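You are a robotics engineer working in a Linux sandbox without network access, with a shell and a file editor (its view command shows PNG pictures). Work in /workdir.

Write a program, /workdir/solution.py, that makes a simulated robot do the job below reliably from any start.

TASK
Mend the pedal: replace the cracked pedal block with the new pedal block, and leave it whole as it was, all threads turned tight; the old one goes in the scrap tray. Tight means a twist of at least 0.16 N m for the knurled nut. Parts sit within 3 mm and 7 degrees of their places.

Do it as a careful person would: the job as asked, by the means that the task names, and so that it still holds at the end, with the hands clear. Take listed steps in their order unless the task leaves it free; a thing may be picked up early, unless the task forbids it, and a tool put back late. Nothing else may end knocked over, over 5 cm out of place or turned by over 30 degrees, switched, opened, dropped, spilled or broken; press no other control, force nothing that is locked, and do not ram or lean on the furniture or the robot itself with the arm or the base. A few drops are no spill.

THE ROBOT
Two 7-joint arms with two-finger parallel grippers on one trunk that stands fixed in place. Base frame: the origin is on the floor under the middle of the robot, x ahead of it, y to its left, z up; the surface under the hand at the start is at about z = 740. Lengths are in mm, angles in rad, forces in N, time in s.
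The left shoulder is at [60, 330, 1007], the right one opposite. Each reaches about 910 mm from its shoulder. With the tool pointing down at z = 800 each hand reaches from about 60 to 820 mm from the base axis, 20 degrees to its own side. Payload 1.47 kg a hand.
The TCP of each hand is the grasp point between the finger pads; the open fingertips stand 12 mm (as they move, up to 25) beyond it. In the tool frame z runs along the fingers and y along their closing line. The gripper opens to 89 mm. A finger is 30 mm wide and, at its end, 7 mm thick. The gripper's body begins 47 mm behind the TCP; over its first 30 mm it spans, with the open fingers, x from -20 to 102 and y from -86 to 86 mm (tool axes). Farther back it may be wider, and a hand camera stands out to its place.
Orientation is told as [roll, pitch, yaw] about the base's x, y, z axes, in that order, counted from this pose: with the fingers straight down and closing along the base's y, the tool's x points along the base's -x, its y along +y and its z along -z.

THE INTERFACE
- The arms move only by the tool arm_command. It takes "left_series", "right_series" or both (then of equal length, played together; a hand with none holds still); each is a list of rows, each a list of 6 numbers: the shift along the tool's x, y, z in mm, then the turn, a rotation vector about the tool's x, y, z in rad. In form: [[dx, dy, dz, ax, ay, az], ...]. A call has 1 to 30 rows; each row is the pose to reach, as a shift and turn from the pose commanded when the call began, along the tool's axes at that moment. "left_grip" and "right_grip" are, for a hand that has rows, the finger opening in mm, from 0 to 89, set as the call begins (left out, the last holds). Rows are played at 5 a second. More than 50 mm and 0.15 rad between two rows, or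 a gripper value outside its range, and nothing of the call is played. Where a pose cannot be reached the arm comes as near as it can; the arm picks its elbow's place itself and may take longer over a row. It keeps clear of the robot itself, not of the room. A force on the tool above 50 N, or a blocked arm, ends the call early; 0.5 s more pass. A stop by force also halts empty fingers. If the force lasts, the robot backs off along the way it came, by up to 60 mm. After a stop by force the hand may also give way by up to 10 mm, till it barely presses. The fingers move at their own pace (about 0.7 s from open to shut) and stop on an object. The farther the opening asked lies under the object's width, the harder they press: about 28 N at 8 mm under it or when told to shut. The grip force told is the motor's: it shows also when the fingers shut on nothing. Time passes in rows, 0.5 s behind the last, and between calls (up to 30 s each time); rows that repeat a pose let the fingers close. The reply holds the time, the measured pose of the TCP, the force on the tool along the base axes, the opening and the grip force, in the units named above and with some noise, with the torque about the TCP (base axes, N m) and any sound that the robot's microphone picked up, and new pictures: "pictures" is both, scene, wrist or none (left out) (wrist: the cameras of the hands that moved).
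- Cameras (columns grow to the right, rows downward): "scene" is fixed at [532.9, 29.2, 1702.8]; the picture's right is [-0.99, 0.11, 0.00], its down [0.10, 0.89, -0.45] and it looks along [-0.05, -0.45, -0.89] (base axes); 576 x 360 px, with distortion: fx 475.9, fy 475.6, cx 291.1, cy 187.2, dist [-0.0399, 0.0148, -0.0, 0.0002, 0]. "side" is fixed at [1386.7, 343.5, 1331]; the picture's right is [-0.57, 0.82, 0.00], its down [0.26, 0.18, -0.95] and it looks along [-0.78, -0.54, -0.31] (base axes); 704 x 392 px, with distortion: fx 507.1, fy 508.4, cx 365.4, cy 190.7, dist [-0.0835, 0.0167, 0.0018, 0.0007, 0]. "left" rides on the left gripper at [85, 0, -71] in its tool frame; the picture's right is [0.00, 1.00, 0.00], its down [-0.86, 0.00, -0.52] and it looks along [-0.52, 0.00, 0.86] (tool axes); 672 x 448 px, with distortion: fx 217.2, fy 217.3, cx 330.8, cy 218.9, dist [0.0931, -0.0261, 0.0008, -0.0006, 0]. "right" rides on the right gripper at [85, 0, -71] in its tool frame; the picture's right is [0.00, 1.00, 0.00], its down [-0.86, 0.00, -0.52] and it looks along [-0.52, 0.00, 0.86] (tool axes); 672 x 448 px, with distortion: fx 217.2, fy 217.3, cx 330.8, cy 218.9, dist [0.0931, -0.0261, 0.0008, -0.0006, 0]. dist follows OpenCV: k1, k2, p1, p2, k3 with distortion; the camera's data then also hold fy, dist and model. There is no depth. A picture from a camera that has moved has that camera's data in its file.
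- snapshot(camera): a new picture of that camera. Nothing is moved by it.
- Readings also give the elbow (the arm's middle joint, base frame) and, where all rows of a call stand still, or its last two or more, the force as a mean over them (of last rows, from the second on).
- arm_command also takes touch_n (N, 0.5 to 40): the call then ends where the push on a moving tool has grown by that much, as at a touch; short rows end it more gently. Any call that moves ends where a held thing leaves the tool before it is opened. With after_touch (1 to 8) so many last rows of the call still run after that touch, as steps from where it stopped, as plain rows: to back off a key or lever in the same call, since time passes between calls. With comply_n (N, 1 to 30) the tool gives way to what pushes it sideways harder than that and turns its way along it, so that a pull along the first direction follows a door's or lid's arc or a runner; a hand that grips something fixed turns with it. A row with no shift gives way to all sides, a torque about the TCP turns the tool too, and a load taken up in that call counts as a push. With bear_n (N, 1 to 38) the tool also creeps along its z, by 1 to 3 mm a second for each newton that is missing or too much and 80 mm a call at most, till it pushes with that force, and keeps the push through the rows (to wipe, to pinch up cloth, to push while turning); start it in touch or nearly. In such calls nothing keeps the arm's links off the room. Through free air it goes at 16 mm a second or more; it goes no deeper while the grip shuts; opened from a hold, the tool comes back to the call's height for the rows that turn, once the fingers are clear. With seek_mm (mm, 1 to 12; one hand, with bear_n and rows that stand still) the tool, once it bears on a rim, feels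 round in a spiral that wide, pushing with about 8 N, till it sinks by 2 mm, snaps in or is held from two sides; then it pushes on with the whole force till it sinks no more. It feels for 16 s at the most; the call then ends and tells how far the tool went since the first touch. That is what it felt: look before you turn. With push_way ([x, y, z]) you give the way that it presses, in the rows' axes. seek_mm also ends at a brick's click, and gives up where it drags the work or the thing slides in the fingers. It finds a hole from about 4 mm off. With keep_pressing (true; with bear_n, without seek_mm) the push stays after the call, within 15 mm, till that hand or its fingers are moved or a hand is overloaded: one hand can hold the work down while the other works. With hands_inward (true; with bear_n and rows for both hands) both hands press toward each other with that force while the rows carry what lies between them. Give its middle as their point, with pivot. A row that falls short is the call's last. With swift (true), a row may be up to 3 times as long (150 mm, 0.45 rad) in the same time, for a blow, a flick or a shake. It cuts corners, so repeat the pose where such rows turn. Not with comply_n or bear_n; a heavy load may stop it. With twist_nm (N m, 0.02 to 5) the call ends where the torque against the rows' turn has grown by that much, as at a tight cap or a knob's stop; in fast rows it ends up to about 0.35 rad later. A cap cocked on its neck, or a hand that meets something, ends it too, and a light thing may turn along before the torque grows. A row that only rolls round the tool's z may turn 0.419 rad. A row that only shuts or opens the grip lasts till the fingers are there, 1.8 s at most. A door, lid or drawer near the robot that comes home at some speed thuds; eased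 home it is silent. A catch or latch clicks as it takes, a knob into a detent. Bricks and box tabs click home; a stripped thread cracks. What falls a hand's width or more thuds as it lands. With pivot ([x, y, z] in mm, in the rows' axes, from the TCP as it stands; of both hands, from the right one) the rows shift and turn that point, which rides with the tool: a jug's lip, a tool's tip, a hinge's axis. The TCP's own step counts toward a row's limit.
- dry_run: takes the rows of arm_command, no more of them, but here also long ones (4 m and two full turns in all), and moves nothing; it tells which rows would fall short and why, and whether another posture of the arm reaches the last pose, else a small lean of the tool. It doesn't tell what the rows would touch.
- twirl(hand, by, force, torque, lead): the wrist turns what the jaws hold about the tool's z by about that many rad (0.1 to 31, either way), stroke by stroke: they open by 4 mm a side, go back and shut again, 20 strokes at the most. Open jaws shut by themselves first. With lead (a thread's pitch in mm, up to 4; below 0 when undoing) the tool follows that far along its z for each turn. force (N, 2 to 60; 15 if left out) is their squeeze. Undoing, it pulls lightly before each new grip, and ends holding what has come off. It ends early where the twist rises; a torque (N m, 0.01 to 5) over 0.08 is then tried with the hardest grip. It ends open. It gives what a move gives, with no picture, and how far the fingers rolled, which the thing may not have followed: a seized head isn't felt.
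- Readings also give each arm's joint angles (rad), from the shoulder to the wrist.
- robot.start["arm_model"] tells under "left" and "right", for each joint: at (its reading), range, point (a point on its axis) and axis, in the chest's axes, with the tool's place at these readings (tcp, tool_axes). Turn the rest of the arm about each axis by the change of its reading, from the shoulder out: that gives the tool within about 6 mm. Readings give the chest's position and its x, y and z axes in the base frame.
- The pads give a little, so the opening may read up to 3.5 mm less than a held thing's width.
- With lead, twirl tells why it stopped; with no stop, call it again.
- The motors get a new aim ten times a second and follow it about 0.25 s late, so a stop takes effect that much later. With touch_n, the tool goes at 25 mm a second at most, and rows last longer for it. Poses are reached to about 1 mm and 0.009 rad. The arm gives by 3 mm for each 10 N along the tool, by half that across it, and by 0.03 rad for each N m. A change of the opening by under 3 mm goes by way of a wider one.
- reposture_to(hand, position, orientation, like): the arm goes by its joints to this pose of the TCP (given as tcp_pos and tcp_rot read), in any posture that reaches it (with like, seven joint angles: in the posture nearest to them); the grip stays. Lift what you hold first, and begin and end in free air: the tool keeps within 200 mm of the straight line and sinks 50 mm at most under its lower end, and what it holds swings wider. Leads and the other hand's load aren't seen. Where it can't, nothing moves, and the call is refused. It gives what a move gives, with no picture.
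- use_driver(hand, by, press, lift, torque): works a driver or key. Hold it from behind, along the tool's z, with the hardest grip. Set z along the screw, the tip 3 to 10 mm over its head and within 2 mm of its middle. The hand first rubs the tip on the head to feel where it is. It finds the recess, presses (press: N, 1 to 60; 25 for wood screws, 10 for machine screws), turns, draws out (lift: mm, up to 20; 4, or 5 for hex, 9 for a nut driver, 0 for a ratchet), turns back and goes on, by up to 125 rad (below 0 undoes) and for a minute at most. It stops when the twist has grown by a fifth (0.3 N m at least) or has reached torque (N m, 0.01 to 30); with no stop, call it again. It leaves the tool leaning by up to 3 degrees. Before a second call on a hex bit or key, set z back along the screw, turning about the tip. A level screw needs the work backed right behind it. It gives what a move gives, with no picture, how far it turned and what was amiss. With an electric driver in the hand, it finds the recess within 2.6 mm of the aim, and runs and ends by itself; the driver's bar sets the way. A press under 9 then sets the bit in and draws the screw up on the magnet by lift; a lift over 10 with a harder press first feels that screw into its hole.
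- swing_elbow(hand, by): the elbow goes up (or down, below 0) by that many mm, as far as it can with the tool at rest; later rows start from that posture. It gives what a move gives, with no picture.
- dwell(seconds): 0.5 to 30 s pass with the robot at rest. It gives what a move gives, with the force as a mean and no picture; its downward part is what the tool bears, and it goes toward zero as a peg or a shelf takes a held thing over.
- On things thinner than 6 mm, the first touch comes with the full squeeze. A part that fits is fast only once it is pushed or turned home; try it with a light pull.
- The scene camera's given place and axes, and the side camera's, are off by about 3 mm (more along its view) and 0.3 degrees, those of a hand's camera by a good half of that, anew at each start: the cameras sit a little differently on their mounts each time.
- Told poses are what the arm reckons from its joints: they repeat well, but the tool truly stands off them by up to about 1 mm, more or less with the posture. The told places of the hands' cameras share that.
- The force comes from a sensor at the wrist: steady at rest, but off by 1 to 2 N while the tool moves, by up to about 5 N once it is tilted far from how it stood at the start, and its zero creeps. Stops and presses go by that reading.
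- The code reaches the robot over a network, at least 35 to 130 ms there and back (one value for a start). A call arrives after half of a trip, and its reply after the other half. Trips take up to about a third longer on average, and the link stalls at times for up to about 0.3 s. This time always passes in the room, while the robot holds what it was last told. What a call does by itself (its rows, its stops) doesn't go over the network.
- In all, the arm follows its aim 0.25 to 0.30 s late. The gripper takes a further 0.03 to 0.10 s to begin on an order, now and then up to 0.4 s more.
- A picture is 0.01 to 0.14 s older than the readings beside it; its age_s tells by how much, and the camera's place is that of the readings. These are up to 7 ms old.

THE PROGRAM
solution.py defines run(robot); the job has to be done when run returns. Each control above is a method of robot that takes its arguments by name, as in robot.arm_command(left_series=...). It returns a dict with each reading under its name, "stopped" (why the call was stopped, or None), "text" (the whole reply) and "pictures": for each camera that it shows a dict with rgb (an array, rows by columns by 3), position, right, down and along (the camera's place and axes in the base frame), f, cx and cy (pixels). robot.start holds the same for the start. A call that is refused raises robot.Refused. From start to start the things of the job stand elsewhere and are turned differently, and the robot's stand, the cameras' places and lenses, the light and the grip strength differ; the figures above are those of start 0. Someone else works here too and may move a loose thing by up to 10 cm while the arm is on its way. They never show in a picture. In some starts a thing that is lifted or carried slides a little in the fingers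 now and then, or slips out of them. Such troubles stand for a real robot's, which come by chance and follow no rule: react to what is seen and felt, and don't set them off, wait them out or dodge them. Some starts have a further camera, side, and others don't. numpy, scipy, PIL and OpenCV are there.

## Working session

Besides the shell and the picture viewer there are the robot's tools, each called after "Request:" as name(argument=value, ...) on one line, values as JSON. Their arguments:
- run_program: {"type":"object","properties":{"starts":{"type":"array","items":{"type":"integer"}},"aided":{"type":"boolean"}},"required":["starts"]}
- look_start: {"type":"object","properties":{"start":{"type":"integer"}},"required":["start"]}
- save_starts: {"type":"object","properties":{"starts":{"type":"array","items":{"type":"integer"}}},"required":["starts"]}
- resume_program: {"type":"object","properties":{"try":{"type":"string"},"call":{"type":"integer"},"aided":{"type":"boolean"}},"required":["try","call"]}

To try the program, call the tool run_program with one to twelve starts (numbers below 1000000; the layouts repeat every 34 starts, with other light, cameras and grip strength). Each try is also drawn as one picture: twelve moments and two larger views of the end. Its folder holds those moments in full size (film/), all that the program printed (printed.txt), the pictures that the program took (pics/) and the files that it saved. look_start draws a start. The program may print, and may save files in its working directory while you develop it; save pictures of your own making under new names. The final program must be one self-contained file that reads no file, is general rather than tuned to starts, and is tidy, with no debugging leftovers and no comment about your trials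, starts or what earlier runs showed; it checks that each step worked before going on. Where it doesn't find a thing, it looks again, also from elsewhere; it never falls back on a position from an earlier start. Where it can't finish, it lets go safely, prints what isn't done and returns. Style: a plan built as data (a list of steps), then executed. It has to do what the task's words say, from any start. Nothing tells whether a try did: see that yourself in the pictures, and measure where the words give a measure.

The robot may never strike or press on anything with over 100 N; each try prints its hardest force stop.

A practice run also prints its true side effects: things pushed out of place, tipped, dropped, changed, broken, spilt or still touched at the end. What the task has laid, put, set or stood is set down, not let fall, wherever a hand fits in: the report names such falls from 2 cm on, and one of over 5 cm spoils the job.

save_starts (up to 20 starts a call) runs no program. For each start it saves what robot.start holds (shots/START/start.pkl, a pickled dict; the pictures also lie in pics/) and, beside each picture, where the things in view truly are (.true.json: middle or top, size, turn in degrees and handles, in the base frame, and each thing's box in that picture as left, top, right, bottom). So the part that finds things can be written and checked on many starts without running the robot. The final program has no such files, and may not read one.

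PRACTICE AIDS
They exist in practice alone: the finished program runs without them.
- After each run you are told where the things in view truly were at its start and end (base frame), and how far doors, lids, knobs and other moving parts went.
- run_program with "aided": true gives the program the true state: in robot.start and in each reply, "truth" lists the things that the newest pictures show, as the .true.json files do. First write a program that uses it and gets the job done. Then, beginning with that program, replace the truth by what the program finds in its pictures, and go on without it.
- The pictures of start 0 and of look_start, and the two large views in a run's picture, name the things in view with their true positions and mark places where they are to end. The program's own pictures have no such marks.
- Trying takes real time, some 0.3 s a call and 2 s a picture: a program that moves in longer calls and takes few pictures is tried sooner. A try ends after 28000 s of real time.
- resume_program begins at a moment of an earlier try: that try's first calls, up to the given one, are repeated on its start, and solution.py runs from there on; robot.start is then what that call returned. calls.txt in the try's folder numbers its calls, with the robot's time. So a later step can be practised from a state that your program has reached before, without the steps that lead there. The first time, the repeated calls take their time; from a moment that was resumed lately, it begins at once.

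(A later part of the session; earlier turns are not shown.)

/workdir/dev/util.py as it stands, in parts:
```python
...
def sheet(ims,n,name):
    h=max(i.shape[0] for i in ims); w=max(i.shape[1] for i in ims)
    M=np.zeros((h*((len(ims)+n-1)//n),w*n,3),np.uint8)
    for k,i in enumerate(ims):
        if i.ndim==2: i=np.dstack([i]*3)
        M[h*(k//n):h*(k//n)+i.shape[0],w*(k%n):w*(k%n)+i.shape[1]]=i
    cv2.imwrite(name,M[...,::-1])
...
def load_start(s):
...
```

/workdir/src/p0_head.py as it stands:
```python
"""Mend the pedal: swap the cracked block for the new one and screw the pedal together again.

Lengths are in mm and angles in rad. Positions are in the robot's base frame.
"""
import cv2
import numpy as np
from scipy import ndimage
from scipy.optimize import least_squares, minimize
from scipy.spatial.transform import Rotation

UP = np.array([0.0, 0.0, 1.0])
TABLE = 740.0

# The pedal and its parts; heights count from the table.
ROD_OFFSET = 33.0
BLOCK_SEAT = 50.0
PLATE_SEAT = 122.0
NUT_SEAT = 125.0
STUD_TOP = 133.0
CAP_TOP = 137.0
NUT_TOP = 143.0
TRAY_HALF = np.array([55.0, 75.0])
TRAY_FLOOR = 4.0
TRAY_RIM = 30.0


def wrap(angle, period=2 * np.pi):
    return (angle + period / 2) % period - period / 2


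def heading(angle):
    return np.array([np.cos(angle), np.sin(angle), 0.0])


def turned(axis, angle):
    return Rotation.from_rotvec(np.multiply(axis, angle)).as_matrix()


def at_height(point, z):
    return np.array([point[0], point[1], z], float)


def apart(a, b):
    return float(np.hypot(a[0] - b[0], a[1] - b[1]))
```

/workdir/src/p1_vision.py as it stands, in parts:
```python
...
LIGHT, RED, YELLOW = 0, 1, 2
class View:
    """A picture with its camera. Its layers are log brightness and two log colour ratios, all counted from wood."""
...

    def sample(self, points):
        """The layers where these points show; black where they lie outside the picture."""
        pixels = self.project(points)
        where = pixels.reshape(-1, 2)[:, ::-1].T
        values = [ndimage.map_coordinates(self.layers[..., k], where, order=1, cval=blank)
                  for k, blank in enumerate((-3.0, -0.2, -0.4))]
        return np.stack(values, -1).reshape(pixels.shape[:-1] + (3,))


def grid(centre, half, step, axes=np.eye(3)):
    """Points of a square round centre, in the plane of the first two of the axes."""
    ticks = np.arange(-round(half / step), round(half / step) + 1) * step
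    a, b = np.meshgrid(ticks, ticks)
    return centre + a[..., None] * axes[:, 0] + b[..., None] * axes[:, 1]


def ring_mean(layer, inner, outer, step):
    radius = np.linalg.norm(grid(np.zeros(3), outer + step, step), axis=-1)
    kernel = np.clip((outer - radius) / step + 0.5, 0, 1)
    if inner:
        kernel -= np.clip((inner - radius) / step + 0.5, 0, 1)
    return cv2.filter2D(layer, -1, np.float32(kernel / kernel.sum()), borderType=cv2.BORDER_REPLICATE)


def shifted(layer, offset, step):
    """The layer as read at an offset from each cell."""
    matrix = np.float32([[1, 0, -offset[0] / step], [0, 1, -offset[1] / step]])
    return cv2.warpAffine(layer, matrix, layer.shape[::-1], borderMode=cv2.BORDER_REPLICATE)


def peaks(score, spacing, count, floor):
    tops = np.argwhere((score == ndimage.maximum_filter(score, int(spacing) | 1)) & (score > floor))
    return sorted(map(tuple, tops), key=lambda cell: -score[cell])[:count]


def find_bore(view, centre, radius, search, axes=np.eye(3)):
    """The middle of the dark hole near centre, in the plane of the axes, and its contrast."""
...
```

```bash
cd /workdir/src && cat >> p1_vision.py <<'E'


def holes(view, centre, half, radius, floor=0.25):
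    """Dark holes with an even, brighter rim in the level plane round centre."""
    step = 1.0
    points = grid(centre, half, step)
    light = view.sample(points)[..., LIGHT]
    soft = ring_mean(light, 0, 1.5, step)
    rim = np.minimum.reduce([shifted(soft, (radius + 3) * heading(a), step) for a in np.arange(8) * np.pi / 4])
    contrast = rim - ring_mean(light, 0, radius - 1, step)
    return [find_bore(view, points[cell], radius, 1.5)[0] for cell in peaks(contrast, 9, 25, floor)]


def circle(centre, radius, count=24):
    return centre + radius * np.array([heading(a) for a in np.arange(count) * 2 * np.pi / count])


def unlike(a, b):
    """How far two colours lie apart."""
    return np.linalg.norm((a - b) * [1.0, 3.0, 2.0], axis=-1)


def is_brass(colour):
    """Brass is yellower than wood, and still yellow where it glares."""
    return colour[..., YELLOW] - 1.6 * np.minimum(colour[..., RED], 0) * (colour[..., LIGHT] > 0.2) > 0.17


def is_pale(colour):
    return (colour[..., RED] < -0.09) & (colour[..., YELLOW] < -0.12) & (colour[..., RED] > -0.38)


def hole_pairs(view, centre, half, radius):
    found = holes(view, centre, half, radius)
    return [(a, b) for i, a in enumerate(found) for b in found[:i] if abs(apart(a, b) - 2 * ROD_OFFSET) < 3]


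def see_pedal(view, centre, half):
    """The bores of the two nuts on the pedal, or None."""
    for a, b in hole_pairs(view, centre, half, 3.0):
        tints = [np.median(view.sample(circle(bore, 7)), axis=0)[YELLOW] for bore in (a, b)]
        between = np.median(view.sample(circle((a + b) / 2, 5)), axis=0)
        if is_pale(between) and min(tints) > between[YELLOW] - 0.05 and max(tints) > between[YELLOW] + 0.2:
            return np.array([a, b])
    return None


def outline_fit(view, centre, half_sizes, angles):
    """For each turn of a level rectangle: the contrast across each of its sides, and how uneven it is inside."""
    along = np.stack([np.cos(angles), np.sin(angles), 0 * angles], -1)[:, None]
    across = np.cross(UP, along)
    spread = np.linspace(-0.8, 0.8, 9)[:, None]
    a, b = half_sizes
    sides = [(along, a, across * b), (-along, a, across * b), (across, b, along * a), (-across, b, along * a)]
    inner, outer = (np.stack([view.sample(centre + out * (reach + gap) + spread * run) for out, reach, run in sides], 1)
                    for gap in (-1.5, 1.5))
    usual = np.median(inner, axis=(1, 2), keepdims=True)
    return np.minimum(unlike(inner, outer), 0.8).mean(-1), unlike(inner, usual).mean((1, 2))


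def best_angle(angles, scores, period):
    """The middle of the peak of a score over turns."""
    top = scores.argmax()
    offsets = wrap(angles - angles[top], period)
    weight = np.maximum(scores - scores[top] + 0.25 * np.ptp(scores), 1e-9) * (np.abs(offsets) < 0.3)
    return angles[top] + (weight * offsets).sum() / weight.sum()


def see_blocks(view, centre, half):
    """Standing cream blocks, by their square top with its bore: (middle of the top, turn, score)."""
    found = []
    angles = np.radians(np.arange(0.0, 90.0, 2.0))
    for bore in holes(view, centre, half, 3.4):
        if is_pale(np.median(view.sample(circle(bore, 8)), axis=0)):
            edges, uneven = outline_fit(view, bore, (12, 12), angles)
            scores = edges.mean(1) - uneven
            top = scores.argmax()
            found.append((bore, best_angle(angles, scores, np.pi / 2), scores[top] + np.sort(edges[top])[1]))
    return found


def see_nuts(view, centre, half):
    """Upright brass nuts, by their round top with its bore."""
    found = []
    for bore in holes(view, centre, half, 3.0):
        inner, outer = view.sample(circle(bore, 8.5)), view.sample(circle(bore, 13.5))
        if is_brass(inner).mean() > 0.8:
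            found.append((bore, 0.0, np.minimum(unlike(inner, outer), 0.8).mean()))
    return found


def see_plates(view, centre, half):
    """End plates that lie flat, by their two holes and their outline."""
    found = []
    for a, b in hole_pairs(view, centre, half, 3.8):
        if all(is_pale(np.median(view.sample(circle(hole, 8)), axis=0)) for hole in (a, b)):
            angle = np.arctan2(b[1] - a[1], b[0] - a[0])
            edges, _ = outline_fit(view, (a + b) / 2, (49, 14), np.array([angle]))
            found.append(((a + b) / 2, angle, edges.mean()))
    return found
E
cat > /workdir/dev/t_det.py <<'E'
import sys,time; from util import *
exec(open('../src/p0_head.py').read()+open('../src/p1_vision.py').read())
M=pickle.load(open('mount.pkl','rb'))
for f in sorted(glob.glob('../runs/011_*/log.pkl')):
    L=pickle.load(open(f,'rb')); s=int(f[17:19]); d,T=load_start(s%34)
    o=[]
    for l in L[:4]:
        V=View(l['pic'],True)
        b=see_pedal(V,at_height(T['pedal']+[7,-5,0],883),120)
        o.append('None' if b is None else '%.1f'%apart(b.mean(0),T['pedal']))
    o.append('||')
    for l in L:
        t=[t for t in l['truth'] if t['name']=='pedal block' and t['foot_top_z'][0]!=790]
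        if l['tag'] in('around','gripped','lifted','over rod','over tray','back'): continue
        V=View(l['pic'],True,M[s]); t0=time.time()
        F=see_blocks(V,at_height(T['pedal'],812),300)
        tr=[x for x in F if t and apart(x[0],t[0]['centre'])<6]; fa=[x[2] for x in F if not(t and apart(x[0],t[0]['centre'])<6)]
        o.append(l['tag'][:3]+(' %.1f/%.0f/%.2f'%(apart(tr[0][0],t[0]['centre']),np.degrees(wrap(tr[0][1]-np.radians(t[0]['yaw']),np.pi/2)),tr[0][2]) if tr else ' -' if t else ' x')+(' F%.2f'%max(fa) if fa else '')+';')
    print(s,' '.join(o))
print(time.time()-t0)
L=pickle.load(open('../runs/008_start5/log.pkl','rb'))
for i,l in enumerate(L):
    V=View(l['pic'],True); o=[]
    for nm,fn,z in (('knurled nut',see_nuts,758),('pedal end plate',see_plates,743),('pedal block',see_blocks,812)):
        t=[t for t in l['truth'] if t['name']==nm and t['centre'][2]<z+3]
        F=fn(V,at_height(l['p'],z),200)
        e=[(min([apart(x[0],k['centre']) for k in t]+[99]),x[2]) for x in F]
        o.append(f'{len(t)}:'+' '.join('%.1f/%.2f'%x for x in e))
    if l['tag'] in('lies','far','near','released','around'): print(i,l['tag'],' | '.join(o))
E
cd /workdir/dev && python t_det.py
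```

```text
34 2.3 2.0 3.2 2.0 || sur 1.3/-1/1.11 F0.51; cal 1.3/0/1.09 F0.14; cal 1.3/0/1.06 F0.48; cal - F0.24; far 1.1/-0/1.24 F0.23; nea 1.2/-0/1.34 F0.14; put 0.7/-1/1.29 F0.33;
36 1.6 1.7 1.2 1.7 || sur 2.0/-0/1.40 F0.24; cal 1.5/-0/1.50 F0.16; cal 1.4/1/1.12 F0.43; cal - F0.48; far 0.6/-0/1.29 F0.17; nea 0.4/-1/0.64 F0.17; put 0.4/1/1.36 F0.30;
37 1.7 1.2 1.5 1.1 || sur 1.9/-1/0.95 F0.52; cal 1.7/-1/1.26 F0.10; cal 1.0/-0/0.76 F0.50; cal - F0.36; far 1.9/-0/1.23 F0.19; nea 0.3/-0/1.31 F-0.13; put 0.2/-1/1.37 F0.11;
38 0.7 0.7 1.2 0.7 || sur 1.3/0/1.09 F0.28; cal 1.1/0/1.34 F0.16; cal - F0.52; cal 0.3/0/1.18 F0.28; far 0.4/1/1.32 F0.56; nea 0.4/0/1.11 F0.36; put 1.6/0/1.30 F0.24;
40 1.2 1.2 0.8 1.0 || sur 0.2/-1/1.17 F0.18; cal 0.7/-1/1.31 F0.02; cal 0.7/-1/1.00 F0.45; cal - F0.55; far 0.9/-0/1.28 F0.26; nea 0.5/-1/0.53 F0.49; put 0.6/-0/1.36 F0.54;
42 0.8 2.0 1.6 2.1 || sur 1.7/-1/1.26 F0.16; cal 1.3/-0/1.14 F0.14; cal - F0.42; cal 0.7/1/1.17 F0.13; far 1.6/-1/1.33 F0.33; nea 1.2/0/1.17 F0.54; put 0.1/-0/1.46 F0.49;
43 0.6 0.4 0.4 1.1 || sur 2.3/-1/0.91 F0.72; cal - F0.11; cal 0.7/0/1.11 F0.51; cal - F0.49; far 1.7/-0/1.15 F0.24; nea 1.4/1/0.83 F0.52; put 1.0/-1/1.06 F0.50;
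44 1.5 1.7 2.4 1.2 || sur 0.7/-1/1.05 F0.85; cal 0.6/-1/1.09 F0.35; cal 1.4/-0/1.17 F0.44; cal - F0.39; far 0.5/-1/1.26 F0.33; nea 1.7/-1/1.32 F0.50; put 0.4/-0/1.32 F0.45;
45 1.2 1.4 1.5 2.1 || sur 0.8/1/1.20 F0.28; cal 0.6/1/0.99 F0.10; cal 0.1/-0/0.99 F0.43; cal 0.4/-0/1.34 F0.53; far 0.9/1/1.26 F0.44; nea 0.5/0/1.31 F0.47; put 0.4/-0/1.27 F0.48;
50 1.1 0.9 1.9 1.0 || sur 0.7/-0/1.17 F0.80; cal 0.4/-0/1.36 F0.10; cal 0.7/1/1.33 F0.45; cal - F0.42; far 0.7/-1/0.88 F0.29; nea 0.6/-0/0.94 F0.60; put 0.8/-1/1.03 F0.20;
51 2.1 2.4 2.1 2.7 || sur 2.6/1/1.13 F0.80; cal 2.2/1/1.40 F0.16; cal 0.9/0/1.47 F0.56; cal 1.3/0/1.31 F0.53; far 1.2/0/1.39 F0.21; nea 0.7/-2/0.71 F0.44; put 1.4/-0/1.36 F0.31;
54 2.4 2.8 2.7 2.3 || sur 0.5/-1/0.86 F0.64; cal 0.8/1/1.05 F0.13; cal 0.7/-1/1.12 F0.51; cal 0.8/-0/0.97 F0.41; far 0.7/-1/1.24 F0.20; nea 0.8/-1/1.17 F0.35; put 0.8/0/1.24 F0.25;
0.1050255298614502
2 released 1:1.7/0.79 | 0:99.0/0.37 | 1:99.0/-0.04 99.0/0.23
3 lies 1:2.0/0.78 | 0:99.0/0.30 | 1:99.0/0.31 94.2/0.05 99.0/-0.00 99.0/0.20 99.0/0.47
4 lies 1:1.9/0.76 | 0: | 1:1.2/1.50 99.0/0.21 99.0/0.10 99.0/-0.11 99.0/-0.04 99.0/-0.10 99.0/-0.06 99.0/0.13
7 released 2:1.8/0.79 1.7/0.80 | 0:99.0/0.39 | 1:99.0/0.07 99.0/0.24 99.0/0.22
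8 lies 2:1.8/0.80 2.1/0.78 | 0:99.0/0.30 99.0/0.29 99.0/0.33 | 1:99.0/0.28 99.0/0.30 99.0/-0.07 99.0/0.42 99.0/0.16 99.0/-0.04 99.0/0.40
9 lies 2:1.7/0.80 1.9/0.77 | 0:99.0/0.16 | 1:99.0/0.30 99.0/0.20 99.0/-0.03 99.0/-0.13 99.0/-0.04
10 far 2:2.6/0.64 | 0: | 1:93.0/-0.08 2.6/1.36 99.0/-0.00 99.0/0.36 99.0/-0.04 99.0/0.11 99.0/0.30 99.0/-0.01 99.0/0.06 99.0/0.27
11 near 2:2.7/0.65 | 0: | 1:2.7/1.27 94.7/-0.02 99.0/-0.03 99.0/0.25 99.0/0.29 99.0/0.08 99.0/-0.00 99.0/0.31
12 around 2:2.7/0.66 | 0:99.0/0.18 99.0/0.15 | 1:3.0/1.38 99.0/-0.27 99.0/-0.29 99.0/0.01 99.0/0.03 99.0/0.00 99.0/-0.11 99.0/-0.20 99.0/0.06 99.0/0.32 99.0/0.13 99.0/0.12 99.0/0.08 99.0/0.04 99.0/0.48 99.0/0.05 99.0/-0.42 99.0/0.35 99.0/0.01 99.0/0.10
16 released 2:1.8/0.80 | 0:99.0/0.28 99.0/0.32 99.0/0.70 | 1:99.0/0.39 99.0/-0.13
17 lies 2:1.6/0.80 | 0:99.0/0.80 | 1:99.0/0.02 99.0/0.42 99.0/0.14 99.0/0.10 99.0/0.09 99.0/0.17 99.0/0.27 99.0/0.33 99.0/-0.14
18 lies 2:1.6/0.80 | 0:99.0/0.80 99.0/0.18 | 1:99.0/0.93 99.0/0.99 99.0/0.21 99.0/0.06 99.0/-0.02 99.0/0.26 99.0/0.18 99.0/-0.12 99.0/-0.02 99.0/0.28 99.0/-0.06 99.0/-0.22
19 far 2:1.2/0.68 1.6/0.58 | 0:99.0/0.80 99.0/0.27 99.0/0.19 99.0/0.34 99.0/0.37 | 1:99.0/1.00 99.0/0.89 99.0/0.15 2.2/1.19 99.0/0.27 99.0/0.16 99.0/0.06 99.0/0.34 99.0/0.22 99.0/-0.46 99.0/0.16 99.0/0.24 99.0/0.13 99.0/0.40 99.0/0.25 99.0/0.27 99.0/0.24 99.0/0.06 99.0/0.35
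20 near 2:1.5/0.67 1.9/0.58 | 0:99.0/0.80 | 1:99.0/0.44 99.0/0.30 99.0/0.44 2.7/1.38 99.0/-0.10 99.0/0.30 99.0/0.12 99.0/0.24 99.0/0.36 99.0/0.16 99.0/0.39 99.0/0.38 99.0/0.22 99.0/0.23 99.0/0.26 99.0/0.49 99.0/0.40 92.8/0.46 99.0/0.43
21 around 2:1.7/0.70 2.0/0.56 | 0:99.0/0.80 | 1:99.0/-0.15 99.0/-0.01 99.0/-0.15 99.0/0.20 99.0/0.29 99.0/0.25 99.0/0.57 99.0/0.63 99.0/0.40 99.0/0.18 99.0/0.49 70.5/-0.20 70.2/0.49
25 released 2: | 0: | 1:99.0/0.31 99.0/0.24 99.0/-0.01 99.0/-0.20 99.0/0.28 99.0/-0.05 99.0/-0.07
26 lies 2: | 0:99.0/0.34 | 1:99.0/-0.02 99.0/-0.25 99.0/0.14 99.0/-0.05 99.0/-0.17 99.0/-0.10 99.0/-0.03 99.0/-0.00 99.0/-0.12 99.0/-0.05
27 lies 2: | 0:99.0/0.62 | 1:99.0/0.27 99.0/-0.10 99.0/0.84 99.0/0.81 99.0/0.32 99.0/0.44
28 far 2:1.3/0.80 | 0: | 1:2.1/1.17 99.0/0.09 99.0/-0.02 99.0/0.00 99.0/-0.14 99.0/0.01 99.0/0.02 99.0/-0.04 91.3/-0.17
29 near 2:1.1/0.80 | 0:99.0/0.20 99.0/0.13 | 1:1.8/0.82 84.6/-0.08 99.0/0.05 97.8/-0.33 99.0/0.06 99.0/-0.58 99.0/0.67 99.0/-0.42
30 around 2: | 0: | 1:1.9/0.66 99.0/0.33 35.0/0.44
38 far 2:1.4/0.80 | 0:99.0/0.80 99.0/0.17 | 0:99.0/1.05 99.0/0.97 99.0/0.27 99.0/0.18 99.0/-0.02 99.0/0.17 99.0/-0.05 99.0/-0.21 99.0/-0.12 99.0/0.10 99.0/-0.09
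39 near 2:1.6/0.80 | 0:99.0/0.80 99.0/0.27 | 0:99.0/0.24 99.0/0.39 99.0/0.26 99.0/-0.48 99.0/0.41 99.0/0.10 99.0/0.09 99.0/0.10 99.0/0.21 99.0/-0.33
40 around 2:1.6/0.80 | 0:99.0/0.31 99.0/0.29 | 0:99.0/0.50
47 far 2:1.5/0.80 2.0/0.77 | 0:99.0/0.14 | 0:99.0/0.26 99.0/0.20 99.0/-0.05 99.0/-0.08 99.0/0.11 99.0/0.10 99.0/-0.07 99.0/0.13 99.0/-0.04
48 near 2:1.7/0.80 1.9/0.77 | 0: | 0:99.0/0.41 99.0/-0.05 99.0/0.01 99.0/0.47 99.0/0.23 99.0/0.25 99.0/-0.33
49 around 2:1.9/0.78 1.7/0.80 | 0: | 0:99.0/-0.03 99.0/0.21 99.0/0.52
58 far 1:2.2/0.76 | 0:99.0/0.16 | 0:99.0/0.22 99.0/0.13 99.0/-0.08 99.0/-0.16 99.0/-0.04 99.0/0.07
59 near 1:1.9/0.78 | 0:99.0/0.24 99.0/0.27 | 0:99.0/0.31 99.0/0.26 99.0/0.10 99.0/0.21 99.0/0.39 99.0/0.01 99.0/-0.10
60 around 1:1.4/0.78 | 0: | 0:99.0/-0.02 99.0/0.18
```

```bash
cd /workdir/src && python - <<'E'
s=open('p1_vision.py').read()
old=s[s.index("            scores = edges.mean(1) - uneven"):s.index("def see_nuts")]
new='''            scores = edges.mean(1) - uneven
            top = scores.argmax()
            squareness = scores[top] - scores[(top + len(angles) // 2) % len(angles)]
            score = min(scores[top] + np.sort(edges[top])[1], 2.5 * squareness)
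            found.append((bore, best_angle(angles, scores, np.pi / 2), score))
    return found


'''
open('p1_vision.py','w').write(s.replace(old,new))
E
cd /workdir/dev && python - <<'E'
s=open('t_det.py').read()
s=s.replace("t['centre'][2]<z+3","t['centre'][2]<z+12").replace("o.append(f'{len(t)}:'+' '.join('%.1f/%.2f'%x for x in e))","o.append(f'{len(t)}:'+' '.join('%.1f/%.2f'%x for x in e if x[0]<6)+' F%.2f'%max([x[1] for x in e if x[0]>=6]+[0]))")
open('t_det.py','w').write(s)
E
python t_det.py | cut -d'|' -f1-9
```

```text
34 2.3 2.0 3.2 2.0 || sur 1.3/-1/1.11 F0.30; cal 1.3/0/1.09 F0.14; cal 1.3/0/1.06 F0.48; cal - F0.24; far 1.1/-0/1.24 F0.17; nea 1.2/-0/1.34 F0.14; put 0.7/-1/1.29 F0.26;
36 1.6 1.7 1.2 1.7 || sur 2.0/-0/1.40 F0.23; cal 1.5/-0/1.50 F0.14; cal 1.4/1/1.12 F0.42; cal - F0.32; far 0.6/-0/1.29 F0.16; nea 0.4/-1/0.64 F0.17; put 0.4/1/1.36 F0.30;
37 1.7 1.2 1.5 1.1 || sur 1.9/-1/0.95 F0.25; cal 1.7/-1/1.26 F0.10; cal 1.0/-0/0.76 F0.50; cal - F0.32; far 1.9/-0/1.23 F0.15; nea 0.3/-0/1.31 F-0.13; put 0.2/-1/1.37 F0.11;
38 0.7 0.7 1.2 0.7 || sur 1.3/0/1.09 F0.28; cal 1.1/0/1.34 F0.16; cal - F0.33; cal 0.3/0/1.18 F0.25; far 0.4/1/1.32 F0.56; nea 0.4/0/1.11 F0.32; put 1.6/0/1.30 F0.24;
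40 1.2 1.2 0.8 1.0 || sur 0.2/-1/1.17 F0.18; cal 0.7/-1/1.31 F0.02; cal 0.7/-1/1.00 F0.43; cal - F0.55; far 0.9/-0/1.28 F0.15; nea 0.5/-1/0.53 F0.39; put 0.6/-0/1.36 F0.37;
42 0.8 2.0 1.6 2.1 || sur 1.7/-1/1.26 F0.16; cal 1.3/-0/1.14 F0.08; cal - F0.34; cal 0.7/1/1.17 F0.13; far 1.6/-1/1.33 F0.33; nea 1.2/0/1.17 F0.38; put 0.1/-0/1.46 F0.27;
43 0.6 0.4 0.4 1.1 || sur 2.3/-1/0.91 F0.42; cal - F0.11; cal 0.7/0/1.11 F0.42; cal - F0.48; far 1.7/-0/1.15 F0.24; nea 1.4/1/0.83 F0.39; put 1.0/-1/1.06 F0.50;
44 1.5 1.7 2.4 1.2 || sur 0.7/-1/1.05 F0.33; cal 0.6/-1/1.09 F0.35; cal 1.4/-0/1.17 F0.44; cal - F0.39; far 0.5/-1/1.26 F0.33; nea 1.7/-1/1.32 F0.37; put 0.4/-0/1.32 F0.33;
45 1.2 1.4 1.5 2.1 || sur 0.8/1/1.20 F0.28; cal 0.6/1/0.99 F0.10; cal 0.1/-0/0.98 F0.26; cal 0.4/-0/1.34 F0.53; far 0.9/1/1.26 F0.32; nea 0.5/0/1.31 F0.42; put 0.4/-0/1.27 F0.48;
50 1.1 0.9 1.9 1.0 || sur 0.7/-0/1.17 F0.43; cal 0.4/-0/1.36 F0.10; cal 0.7/1/1.33 F0.45; cal - F0.42; far 0.7/-1/0.88 F0.29; nea 0.6/-0/0.94 F0.56; put 0.8/-1/1.03 F0.20;
51 2.1 2.4 2.1 2.7 || sur 2.6/1/1.13 F0.27; cal 2.2/1/1.40 F0.15; cal 0.9/0/1.47 F0.48; cal 1.3/0/1.31 F0.44; far 1.2/0/1.39 F0.21; nea 0.7/-2/0.71 F0.43; put 1.4/-0/1.36 F0.31;
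54 2.4 2.8 2.7 2.3 || sur 0.5/-1/0.86 F0.23; cal 0.8/1/1.05 F0.13; cal 0.7/-1/1.12 F0.30; cal 0.8/-0/0.97 F0.37; far 0.7/-1/1.24 F0.19; nea 0.8/-1/1.17 F0.23; put 0.8/0/1.24 F0.25;
0.11332821846008301
2 released 1:1.7/0.79 F0.00 | 0: F0.37 | 1: F0.23
3 lies 1:2.0/0.78 F0.00 | 0: F0.30 | 1: F0.43
4 lies 1:1.9/0.76 F0.00 | 0: F0.00 | 1:1.2/1.50 F0.21
7 released 2:1.8/0.79 1.7/0.80 F0.00 | 0: F0.39 | 1: F0.24
8 lies 2:1.8/0.80 2.1/0.78 F0.00 | 0: F0.33 | 1: F0.26
9 lies 2:1.7/0.80 1.9/0.77 F0.00 | 0: F0.16 | 1: F0.30
10 far 2:2.6/0.64 F0.00 | 0: F0.00 | 1:2.6/1.36 F0.26
11 near 2:2.7/0.65 F0.00 | 0: F0.00 | 1:2.7/1.27 F0.31
12 around 2:2.7/0.66 F0.00 | 0: F0.18 | 1:3.0/1.38 F0.35
16 released 2:1.8/0.80 F0.00 | 1:1.7/0.70 F0.32 | 1: F0.39
17 lies 2:1.6/0.80 F0.00 | 1:1.4/0.80 F0.00 | 1: F0.33
18 lies 2:1.6/0.80 F0.00 | 1:1.1/0.80 F0.18 | 1: F0.99
19 far 2:1.2/0.68 1.6/0.58 F0.00 | 1:1.5/0.80 F0.37 | 1:2.2/1.19 F1.00
20 near 2:1.5/0.67 1.9/0.58 F0.00 | 1:1.8/0.80 F0.00 | 1:2.7/1.38 F0.44
21 around 2:1.7/0.70 2.0/0.56 F0.00 | 1:2.0/0.80 F0.00 | 1: F0.49
25 released 2: F0.00 | 1: F0.00 | 1: F0.31
26 lies 2: F0.00 | 1: F0.34 | 1: F0.11
27 lies 2: F0.00 | 1:2.1/0.62 F0.00 | 1: F0.84
28 far 2:1.3/0.80 F0.00 | 1: F0.00 | 1:2.1/1.17 F0.09
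29 near 2:1.1/0.80 F0.00 | 1: F0.20 | 1:1.8/0.82 F0.36
30 around 2: F0.00 | 1: F0.00 | 1:1.9/0.66 F0.43
38 far 2:1.4/0.80 F0.00 | 1:1.3/0.80 F0.17 | 0: F1.05
39 near 2:1.6/0.80 F0.00 | 1:1.5/0.80 F0.27 | 0: F0.41
40 around 2:1.6/0.80 F0.00 | 1: F0.31 | 0: F0.50
47 far 2:1.5/0.80 2.0/0.77 F0.00 | 0: F0.14 | 0: F0.26
48 near 2:1.7/0.80 1.9/0.77 F0.00 | 0: F0.00 | 0: F0.39
49 around 2:1.9/0.78 1.7/0.80 F0.00 | 0: F0.00 | 0: F0.41
58 far 1:2.2/0.76 F0.00 | 0: F0.16 | 0: F0.22
59 near 1:1.9/0.78 F0.00 | 0: F0.27 | 0: F0.21
60 around 1:1.4/0.78 F0.00 | 0: F0.00 | 0: F0.18
```

```bash
cd /workdir/src && python - <<'E'
s=open('p1_vision.py').read()
s=s.replace('''    angles = np.radians(np.arange(0.0, 90.0, 2.0))
    for bore in holes(view, centre, half, 3.4):
        if is_pale(''','''    angles = np.radians(np.arange(0.0, 90.0, 2.0))
    plates = see_plates(view, view.behind(centre, centre[2] - 69), 1.4 * half + 50)
    for bore in holes(view, centre, half, 3.4):
        if any(score > 0.55 and apart(view.behind(bore, middle[2]), middle) < 40 for middle, _, score in plates):
            continue
        if is_pale(''')
s=s.replace('''    def sample(self, points):''','''    def behind(self, point, z):
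        """Where the line of sight through a point meets a height."""
        return self.origin + (point - self.origin) * (z - self.origin[2]) / (point[2] - self.origin[2])

    def sample(self, points):''')
s=s.replace('''def hole_pairs(''','''def is_wood(colour):
    return (np.abs(colour[..., RED]) < 0.07) & (np.abs(colour[..., YELLOW]) < 0.14) & (colour[..., LIGHT] > -0.6)


def blueness(colour):
    return np.clip((-colour[..., RED] - colour[..., YELLOW] - 0.85) / 0.15, 0, 1)


def hole_pairs(''')
s+='''

def best_rectangle(evidence, half_sizes, step):
    """The cell and turn of the rectangle with the highest mean evidence inside, and that mean."""
    offsets = grid(np.zeros(3), np.hypot(*half_sizes) + step, step)
    angles = np.radians(np.arange(0.0, 180.0, 5.0))
    means = []
    for angle in angles:
        inside = np.clip((half_sizes - np.abs(offsets @ turned(UP, angle))[..., :2]) / step + 0.5, 0, 1).prod(-1)
        means.append(cv2.filter2D(np.float32(evidence), -1, np.float32(inside / inside.sum()),
                                  borderType=cv2.BORDER_CONSTANT))
    means = np.array(means)
    scores = means.max((1, 2))
    best = means[scores.argmax()]
    labels, _ = ndimage.label(best >= best.max() - 0.01)
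    plateau = np.argwhere(labels == labels.flat[best.argmax()])
    return tuple(np.round(plateau.mean(0)).astype(int)), best_angle(angles, scores, np.pi), float(best.max())


def see_tray(view, centre, half):
    """The blue tray: its middle, the turn of its short side, and the share of it that shows."""
    step = 3.0
    points = grid(at_height(centre, centre[2] + 0.6 * TRAY_RIM), half + 90, step)
    colours = view.sample(points)
    cell, angle, share = best_rectangle(blueness(colours) - is_wood(colours), TRAY_HALF, step)
    return at_height(points[cell], centre[2]), angle, share


class TableMap:
    """Where the table shows bare wood, and where paper stands on it."""

    STEP = 4.0

    def __init__(self, views, centre):
        self.points = grid(centre, 400, self.STEP)
        colours = np.array([view.sample(self.points) for view in views])
        wood = ndimage.binary_closing(is_wood(colours).any(0))
        self.room = ndimage.distance_transform_edt(np.pad(wood, 1))[1:-1, 1:-1] * self.STEP
        pale = (is_pale(colours) & (colours[..., LIGHT] > -0.6) & (colours[..., YELLOW] > -0.45)).any(0) & ~wood
        labels, count = ndimage.label(ndimage.binary_opening(pale, iterations=2))
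        paper = np.zeros(wood.shape, np.uint8)
        for label in range(1, count + 1):
            cells = np.argwhere(labels == label)[:, ::-1]
            if len(cells) * self.STEP ** 2 > 8000:
                cv2.fillConvexPoly(paper, cv2.convexHull(np.int32(cells)), 1)
        self.to_paper = np.full(wood.shape, 999.0)
        if paper.any():
            self.to_paper = (ndimage.distance_transform_edt(1 - paper) - ndimage.distance_transform_edt(paper)) * self.STEP

    def read(self, layer, points):
        cells = (np.reshape(points, (-1, 3))[:, 1::-1] - self.points[0, 0, 1::-1]) / self.STEP
        return ndimage.map_coordinates(layer, cells.T, order=1, mode="nearest")

    def leaflet_gap(self, points):
        """How far points lie in front of or above the leaflets, which lean back from their lower edge."""
        height = points[:, 2] - self.points[0, 0, 2]
        return np.maximum(0.9 * (self.read(self.to_paper, points) + 0.45 * height), height - 270)
'''
open('p1_vision.py','w').write(s)
E
cat > /workdir/dev/t_map.py <<'E'
import sys,time; from util import *
exec(open('../src/p0_head.py').read()+open('../src/p1_vision.py').read())
M=pickle.load(open('mount.pkl','rb')); ims=[]
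for f in sorted(glob.glob('../runs/011_*/log.pkl')):
    L=pickle.load(open(f,'rb')); s=int(f[17:19]); d,T=load_start(s%34)
    V=[View(l['pic'],True,M[s]) for l in L]; c=at_height(T['pedal'],740)
    m=TableMap(V[:4],c)
    im=np.dstack([np.clip(m.room*4,0,255),(m.room>0)*80,np.clip(200*(m.to_paper<0)+0,0,255)]).astype(np.uint8)
    im=cv2.resize(im,None,fx=2,fy=2); cv2.circle(im,(200,200),4,(255,255,255),-1); ims.append(im)
    o=[]
    for l,v in zip(L,V):
        if l['tag'] in('survey','cal','over tray'):
            p,a,sh=see_tray(v,c,300); o.append('%.0f/%.0f/%.2f'%(apart(p,T['tray']['centre']),np.degrees(wrap(a-np.radians(T['tray']['yaw']),np.pi)),sh))
    lf=T['leaflet']; py=T['yaw']+np.pi; v=np.cross(UP,heading(py))
    print(s,' '.join(o),'| paper dist %.0f'%m.read(m.to_paper,c)[0],'leaflet centre-96: %.0f'%(-(np.array(lf['centre'])-c)@v-96) if lf else None)
sheet(ims,4,'a.png')
print(d['arm_model']['left'].keys(), d['arm_model']['left']['joints'][:2] if 'joints' in d['arm_model']['left'] else d['arm_model']['left'])
print(np.ptp([load_start(s)[0]['chest position'] for s in range(34)],axis=0))
E
cd /workdir/dev && python t_map.py
```

```text
34 4/-0/0.85 4/-0/0.94 3/4/0.30 6/-2/0.80 4/-0/0.52 | paper dist 106 leaflet centre-96: 82
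36 3/-1/0.86 7/0/0.85 4/2/0.33 3/-8/0.82 2/-0/0.36 | paper dist 80 leaflet centre-96: 79
37 6/-0/0.77 5/1/0.82 6/4/0.19 6/-7/0.74 3/-0/0.60 | paper dist 118 leaflet centre-96: 94
38 4/-0/0.93 6/-1/0.99 6/-2/0.17 10/-5/0.86 4/-0/0.35 | paper dist 91 None
40 5/-0/0.97 8/1/0.98 104/60/0.00 10/-6/0.95 3/-1/0.57 | paper dist 125 None
42 6/-0/0.97 5/-1/0.86 2/0/0.14 19/89/0.77 3/-0/0.43 | paper dist 68 leaflet centre-96: 69
43 4/0/0.91 7/1/0.90 8/2/0.28 7/-7/0.81 5/1/0.70 | paper dist 113 None
44 4/-0/0.88 2/1/0.83 4/1/0.38 4/-6/0.79 2/-1/0.60 | paper dist 88 leaflet centre-96: 90
45 4/1/0.93 6/1/0.88 8/-0/0.16 10/4/0.81 3/1/0.47 | paper dist 142 leaflet centre-96: 91
50 4/1/0.87 7/0/1.00 3/1/0.28 12/-3/0.77 3/-0/0.56 | paper dist 88 None
51 5/-0/0.87 5/-1/1.00 2/0/0.19 8/-1/0.79 2/-1/0.42 | paper dist 158 None
54 4/-0/0.86 7/-1/0.83 6/3/0.48 4/-4/0.86 3/-0/0.74 | paper dist 99 leaflet centre-96: 100
dict_keys(['at', 'range', 'point', 'axis', 'slides', 'tcp', 'tool_axes']) {'at': [0.8306, -0.61017, -0.45012, 2.15635, -0.25203, 1.54881, -2.68152], 'range': [[-3.05433, 3.05433], [-2.02458, 2.05949], [-3.05433, 3.05433], [-0.05236, 3.15905], [-3.05433, 3.05433], [-1.65806, 3.10669], [-3.05433, 3.05433]], 'point': [[60.0, 330.0, 0.0], [60.0, 330.0, 0.0], [-53.2, 454.0, 240.1], [-10.2, 440.8, 267.2], [306.8, 305.5, 334.4], [306.8, 305.5, 334.4], [374.8, 271.9, 237.3]], 'axis': [[0.0, 0.0, -1.0], [0.7383, 0.6744, 0.0], [0.3865, -0.4231, -0.8195], [0.4243, 0.8705, -0.2494], [-0.8961, 0.4433, 0.0229], [0.4434, 0.8963, 0.0], [0.0009, -0.0004, 1.0]], 'slides': [False, False, False, False, False, False, False], 'tcp': [374.7, 271.9, 87.5], 'tool_axes': [[-1.0, -0.0006, 0.0009], [-0.0006, 1.0, 0.0004], [-0.0009, 0.0004, -1.0]]}
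[0.5 0.4 0.4]
```

View /workdir/dev/a.png

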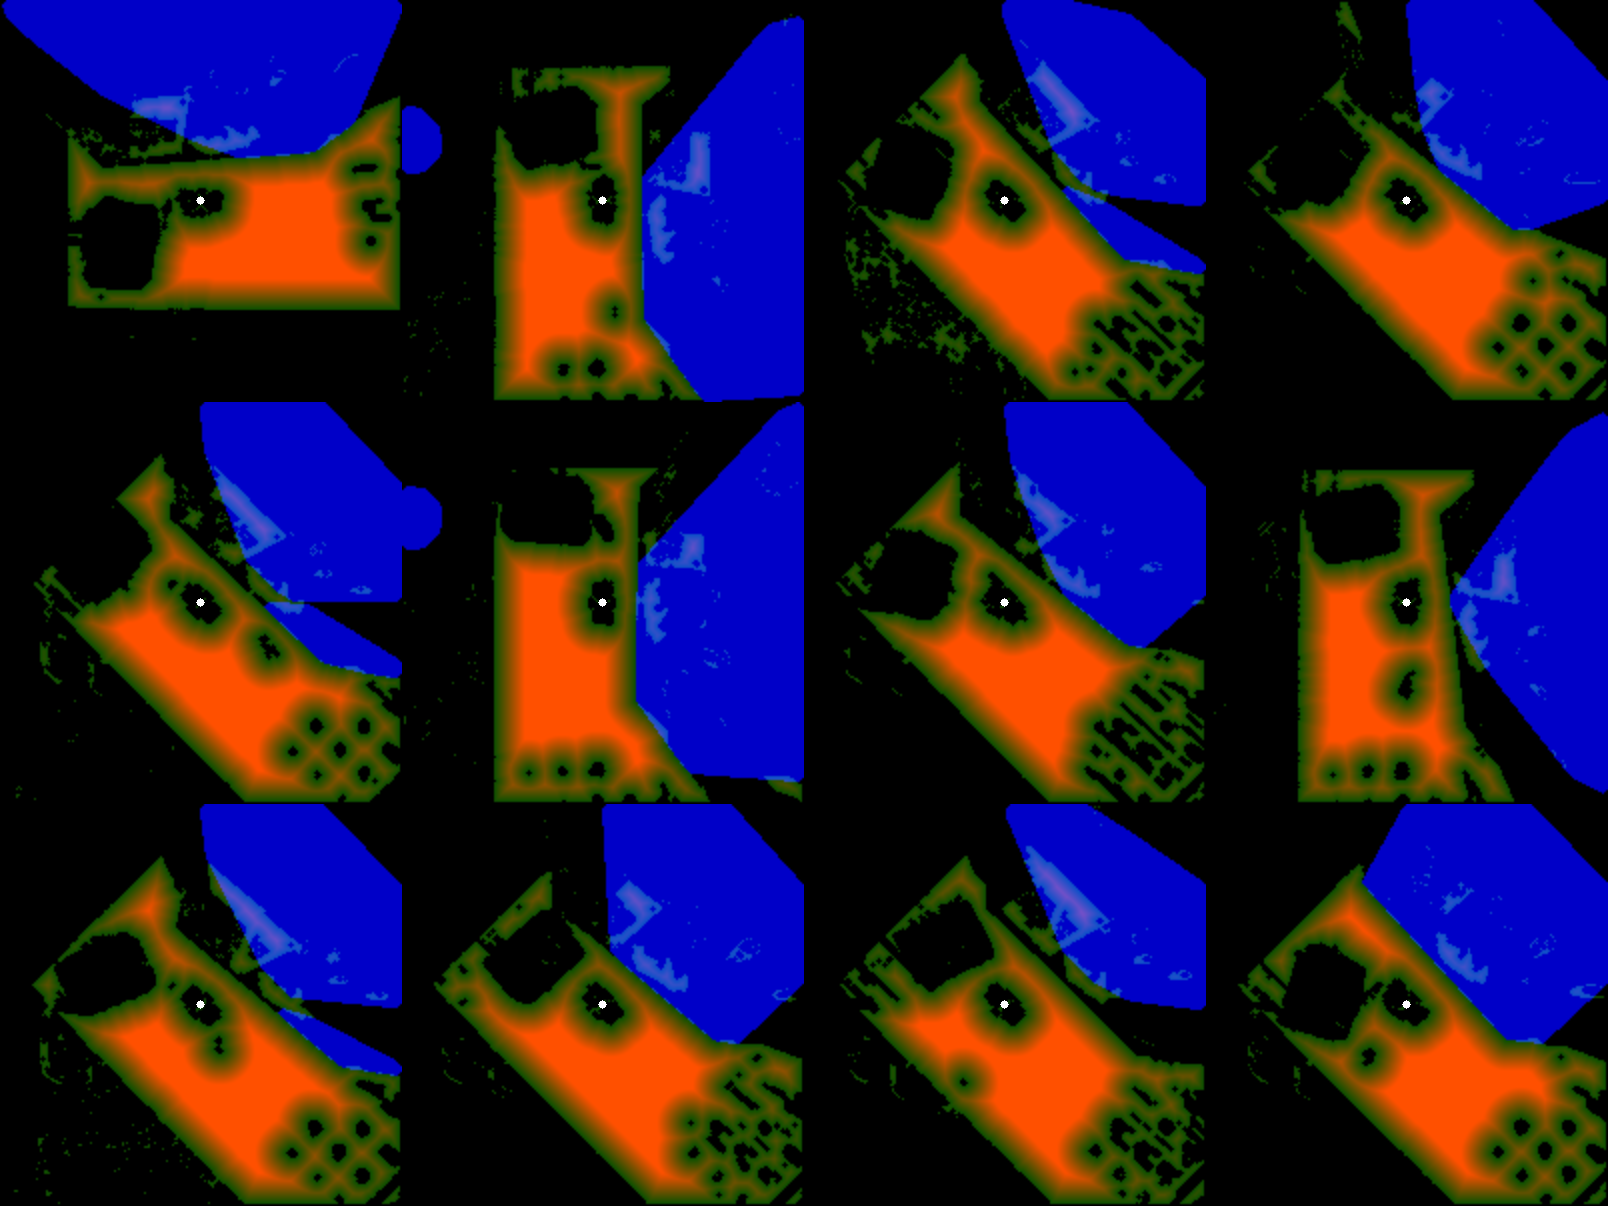

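```bash
cd /workdir/src && python - <<'E'
s=open('p1_vision.py').read()
s=s[:s.index('class TableMap:')]
s+='''class TableMap:
    """Where the table shows bare wood round the pedal, and where the leaflet's lower edge runs."""

    STEP = 4.0

    def __init__(self, views, centre):
        self.centre = centre
        self.points = grid(centre, 400, self.STEP)
        colours = np.array([view.sample(self.points) for view in views])
        wood = ndimage.binary_opening(ndimage.binary_closing(is_wood(colours).any(0)), iterations=2)
        self.room = ndimage.distance_transform_edt(np.pad(wood, 1))[1:-1, 1:-1] * self.STEP
        pale = (is_pale(colours) & (colours[..., LIGHT] > -0.6) & (colours[..., YELLOW] > -0.45)).any(0)
        paper = self.points[ndimage.binary_opening(pale & ~wood, iterations=4)] - centre
        self.to_leaflet, self.leaflet_edge = np.zeros(3), 999.0
        if len(paper) > 300:
            self.fit_leaflet(self.points[wood] - centre, np.median(paper, axis=0))

    def fit_leaflet(self, wood, paper):
        """Takes the line at which the wood ends most sharply on the paper's side."""
        edges, best = np.arange(48.0, 300.0, 2.0), 0
        for angle in np.arctan2(paper[1], paper[0]) + np.radians(np.arange(-50, 51, 2)):
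            normal = heading(angle)
            depths = np.sort(wood[np.abs(wood @ np.cross(UP, normal)) < 200] @ normal)
            before, at, after = (np.searchsorted(depths, edges + shift) for shift in (-14, 0, 14))
            drop = (at - before) - (after - at)
            if drop.max() > best:
                best, self.to_leaflet, self.leaflet_edge = drop.max(), normal, edges[drop.argmax()]

    def bare(self, points):
        """The radius of bare table round each point."""
        cells = (np.reshape(points, (-1, 3))[:, 1::-1] - self.points[0, 0, 1::-1]) / self.STEP
        return ndimage.map_coordinates(self.room, cells.T, order=1)

    def leaflet_gap(self, points):
        """How far points lie before or above the leaflet, which leans back from its lower edge."""
        height = points[:, 2] - self.centre[2]
        before = self.leaflet_edge + 0.48 * height - (points - self.centre) @ self.to_leaflet
        return np.maximum(0.9 * before, height - 270)
'''
open('p1_vision.py','w').write(s)
E
cat > /workdir/dev/t_map.py <<'E'
import sys,time; from util import *
exec(open('../src/p0_head.py').read()+open('../src/p1_vision.py').read())
M=pickle.load(open('mount.pkl','rb')); ims=[]
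for f in sorted(glob.glob('../runs/011_*/log.pkl')):
    L=pickle.load(open(f,'rb')); s=int(f[17:19]); d,T=load_start(s%34)
    V=[View(l['pic'],True,M[s]) for l in L]; c=at_height(T['pedal'],740)
    m=TableMap(V[:4],c)
    lf=T['leaflet']; py=T['yaw']+np.pi; v=np.cross(UP,heading(py))
    n=m.to_leaflet
    print(s,'edge %.0f dir %.0f'%(m.leaflet_edge,np.degrees(np.arctan2(n[1],n[0]))),'leaflet centre-96: %.0f yaw %.0f'%((np.array(lf['centre'])-c)@n-96,lf['yaw']) if lf else None, 'pedal back %.0f'%np.degrees(np.arctan2(-v[1],-v[0])))
E
cd /workdir/dev && python t_map.py
```

```text
34 edge 80 dir -95 leaflet centre-96: 81 yaw 176 pedal back -90
36 edge 78 dir -0 leaflet centre-96: 79 yaw -90 pedal back -0
37 edge 98 dir -42 leaflet centre-96: 96 yaw -132 pedal back -45
38 edge 88 dir -50 None pedal back -45
40 edge 80 dir -46 None pedal back -45
42 edge 70 dir 0 leaflet centre-96: 69 yaw -89 pedal back -0
43 edge 84 dir -52 None pedal back -45
44 edge 86 dir -7 leaflet centre-96: 86 yaw -96 pedal back -0
45 edge 86 dir -50 leaflet centre-96: 86 yaw -140 pedal back -45
50 edge 88 dir -51 None pedal back -45
51 edge 114 dir -45 None pedal back -45
54 edge 100 dir -43 leaflet centre-96: 99 yaw -132 pedal back -45
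```

```bash
cd /workdir && grep -n -B6 -A6 twirl dev/ex4.py | cut -c1-220; grep -n -i "twirl\|tw " runs/010_start31/printed.txt | cut -c1-420 | head -20; grep -h "\[cap\]" runs/011_*/printed.txt | cut -c1-110
```

```text
[cap] t=17.5 p=[499.8, -440.2, 901.9] r=[0.0, 0.0, 3.138] F=[0.3, -0.2, 0.6] Fm=None T=[0.0, 0.02, 0.0] w=9.6 
[cap] t=19.0 p=[440.3, 450.2, 901.6] r=[-0.002, 0.004, -1.573] F=[0.0, -0.4, 0.4] Fm=None T=[0.05, 0.01, 0.0] 
[cap] t=17.6 p=[559.6, 77.4, 902.6] r=[-0.005, 0.002, -2.363] F=[-0.2, -0.1, 0.6] Fm=None T=[0.05, 0.01, 0.0] 
[cap] t=18.5 p=[629.7, 6.6, 902.0] r=[-0.003, 0.005, -2.354] F=[-0.2, 0.4, 0.4] Fm=None T=[-0.01, 0.0, 0.01] w
[cap] t=20.0 p=[558.5, 77.1, 901.6] r=[-0.005, 0.0, -2.362] F=[0.1, -0.1, 0.5] Fm=None T=[0.01, 0.0, -0.01] w=
[cap] t=17.3 p=[439.5, 499.6, 902.6] r=[0.0, 0.004, -1.573] F=[-0.5, 0.1, 0.5] Fm=None T=[-0.01, -0.03, 0.0] w
[cap] t=18.3 p=[594.4, 42.9, 901.3] r=[-0.002, -0.007, -2.363] F=[0.0, 0.1, 0.5] Fm=None T=[0.0, 0.04, 0.0] w=
[cap] t=19.9 p=[541.1, 500.5, 903.3] r=[-0.002, 0.0, -1.576] F=[-0.3, -0.1, 0.6] Fm=None T=[0.01, 0.0, 0.01] w
[cap] t=19.7 p=[558.7, 77.8, 901.5] r=[0.0, 0.0, -2.365] F=[0.1, -0.1, 0.8] Fm=None T=[0.04, 0.04, 0.01] w=10.
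[cap] t=20.3 p=[629.5, 77.3, 902.3] r=[0.002, -0.002, -2.358] F=[0.2, -0.3, 0.8] Fm=None T=[0.04, 0.04, 0.0] w
[cap] t=16.8 p=[559.1, 77.2, 901.9] r=[-0.005, 0.0, -2.36] F=[0.0, 0.1, 0.6] Fm=None T=[-0.01, 0.02, 0.0] w=10
[cap] t=19.4 p=[559.4, 77.3, 902.6] r=[-0.005, 0.004, -2.359] F=[-0.2, 0.1, 0.6] Fm=None T=[0.01, -0.01, 0.0] 
```

```bash
cd /workdir && grep -n -B8 -A8 twirl dev/ex3.py | cut -c1-220; grep -n -i "twirl" runs/009_start31/printed.txt | cut -c1-480 | head -12; ls runs/009_start31 runs/009_start31/pics | head -20; head -5 runs/009_start31/calls.txt
```

```text
81-    a.go(P+Z*930,down(D(45))); 
82-    for y in (45,135,225):
83-        turn_to(a,D(y)); a.go(P+Z*930,down(D(y))); tr(a,'cal','knurl')
84-    a.cmd([[0]*6],grip=10); a.go(P+Z*909); lower(a,897,step=1); say(a,'cap'); a.go(P+Z*925)
85-    a.go(N+Z*925,down(D(190)),grip=31); a.go(N+Z*896,down(D(190))); fine(a,N+Z*896,down(D(190)))
86-    a.cmd([[0]*6],grip=0); 
87-    roll(a,1.2,step=0.2); say(a,'loosen'); tr(a,'loose','knurl')
88-    for tq in (0.22,0.22,0.3,0.4):
89:        a.last=robot.twirl(hand='left',by=1.5,force=30,torque=tq,lead=1.0); say(a,f'twirl {tq}'); tr(a,'tw','knurl')
90-        a.cmd([[0,0,-10,0,0,0]],grip=31); turn_to(a,D(260)); a.go(N+Z*906,down(D(260))); a.go(N+Z*896,down(D(260))); fine(a,N+Z*896,down(D(260)))
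91-    print(a.last['text'])
92-    a.go(N+Z*940)
8:[twirl 0.22] t=33.2 p=[653.5, 32.1, 895.8] r=[-0.007, 0.001, 3.018] F=[1.9, 1.8, -1.0] Fm=[1.64, 1.39, -0.83] T=[0.04, -0.09, 0.01] w=33.5 gf=0.0 q3=-0.525 q7=0.159 stop=None {'fingers rolled': 1.501, 'strokes': 2}
10:[twirl 0.22] t=51.6 p=[653.0, 31.2, 896.5] r=[0.0, 0.0, -2.023] F=[-0.1, -0.1, -0.2] Fm=[-0.21, -0.12, -0.09] T=[0.01, -0.03, 0.0] w=32.8 gf=0.1 q3=-0.702 q7=1.337 stop=the twist at the wrist rose to the torque asked for {'fingers rolled': 0.175, 'strokes': 2}
12:[twirl 0.3] t=65.7 p=[652.9, 32.0, 895.3] r=[-0.005, 0.0, 3.035] F=[2.6, 2.1, -1.5] Fm=[2.03, 1.73, -1.1] T=[0.02, -0.14, 0.03] w=34.0 gf=0.1 q3=-0.19 q7=0.295 stop=None {'fingers rolled': 1.501, 'strokes': 2}
14:[twirl 0.4] t=79.8 p=[654.2, 31.5, 895.2] r=[-0.002, 0.007, 3.034] F=[1.8, 1.8, -0.3] Fm=[0.92, 1.26, -0.11] T=[0.02, -0.09, 0.02] w=34.0 gf=0.1 q3=-0.045 q7=0.344 stop=None {'fingers rolled': 1.501, 'strokes': 2}
runs/009_start31:
calls.txt
film
film.png
log.pkl
pics
printed.txt
solution.py

runs/009_start31/pics:
000_left.json
000_left.png
000_right.json
000_right.png
000_scene.json
000_scene.png
000_side.json
000_side.png
005_left.json
005_left.png
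1 1.8 s arm_command
2 2.8 s arm_command
3 5.4 s arm_command
4 5.5 s snapshot
5 7.7 s arm_command
```

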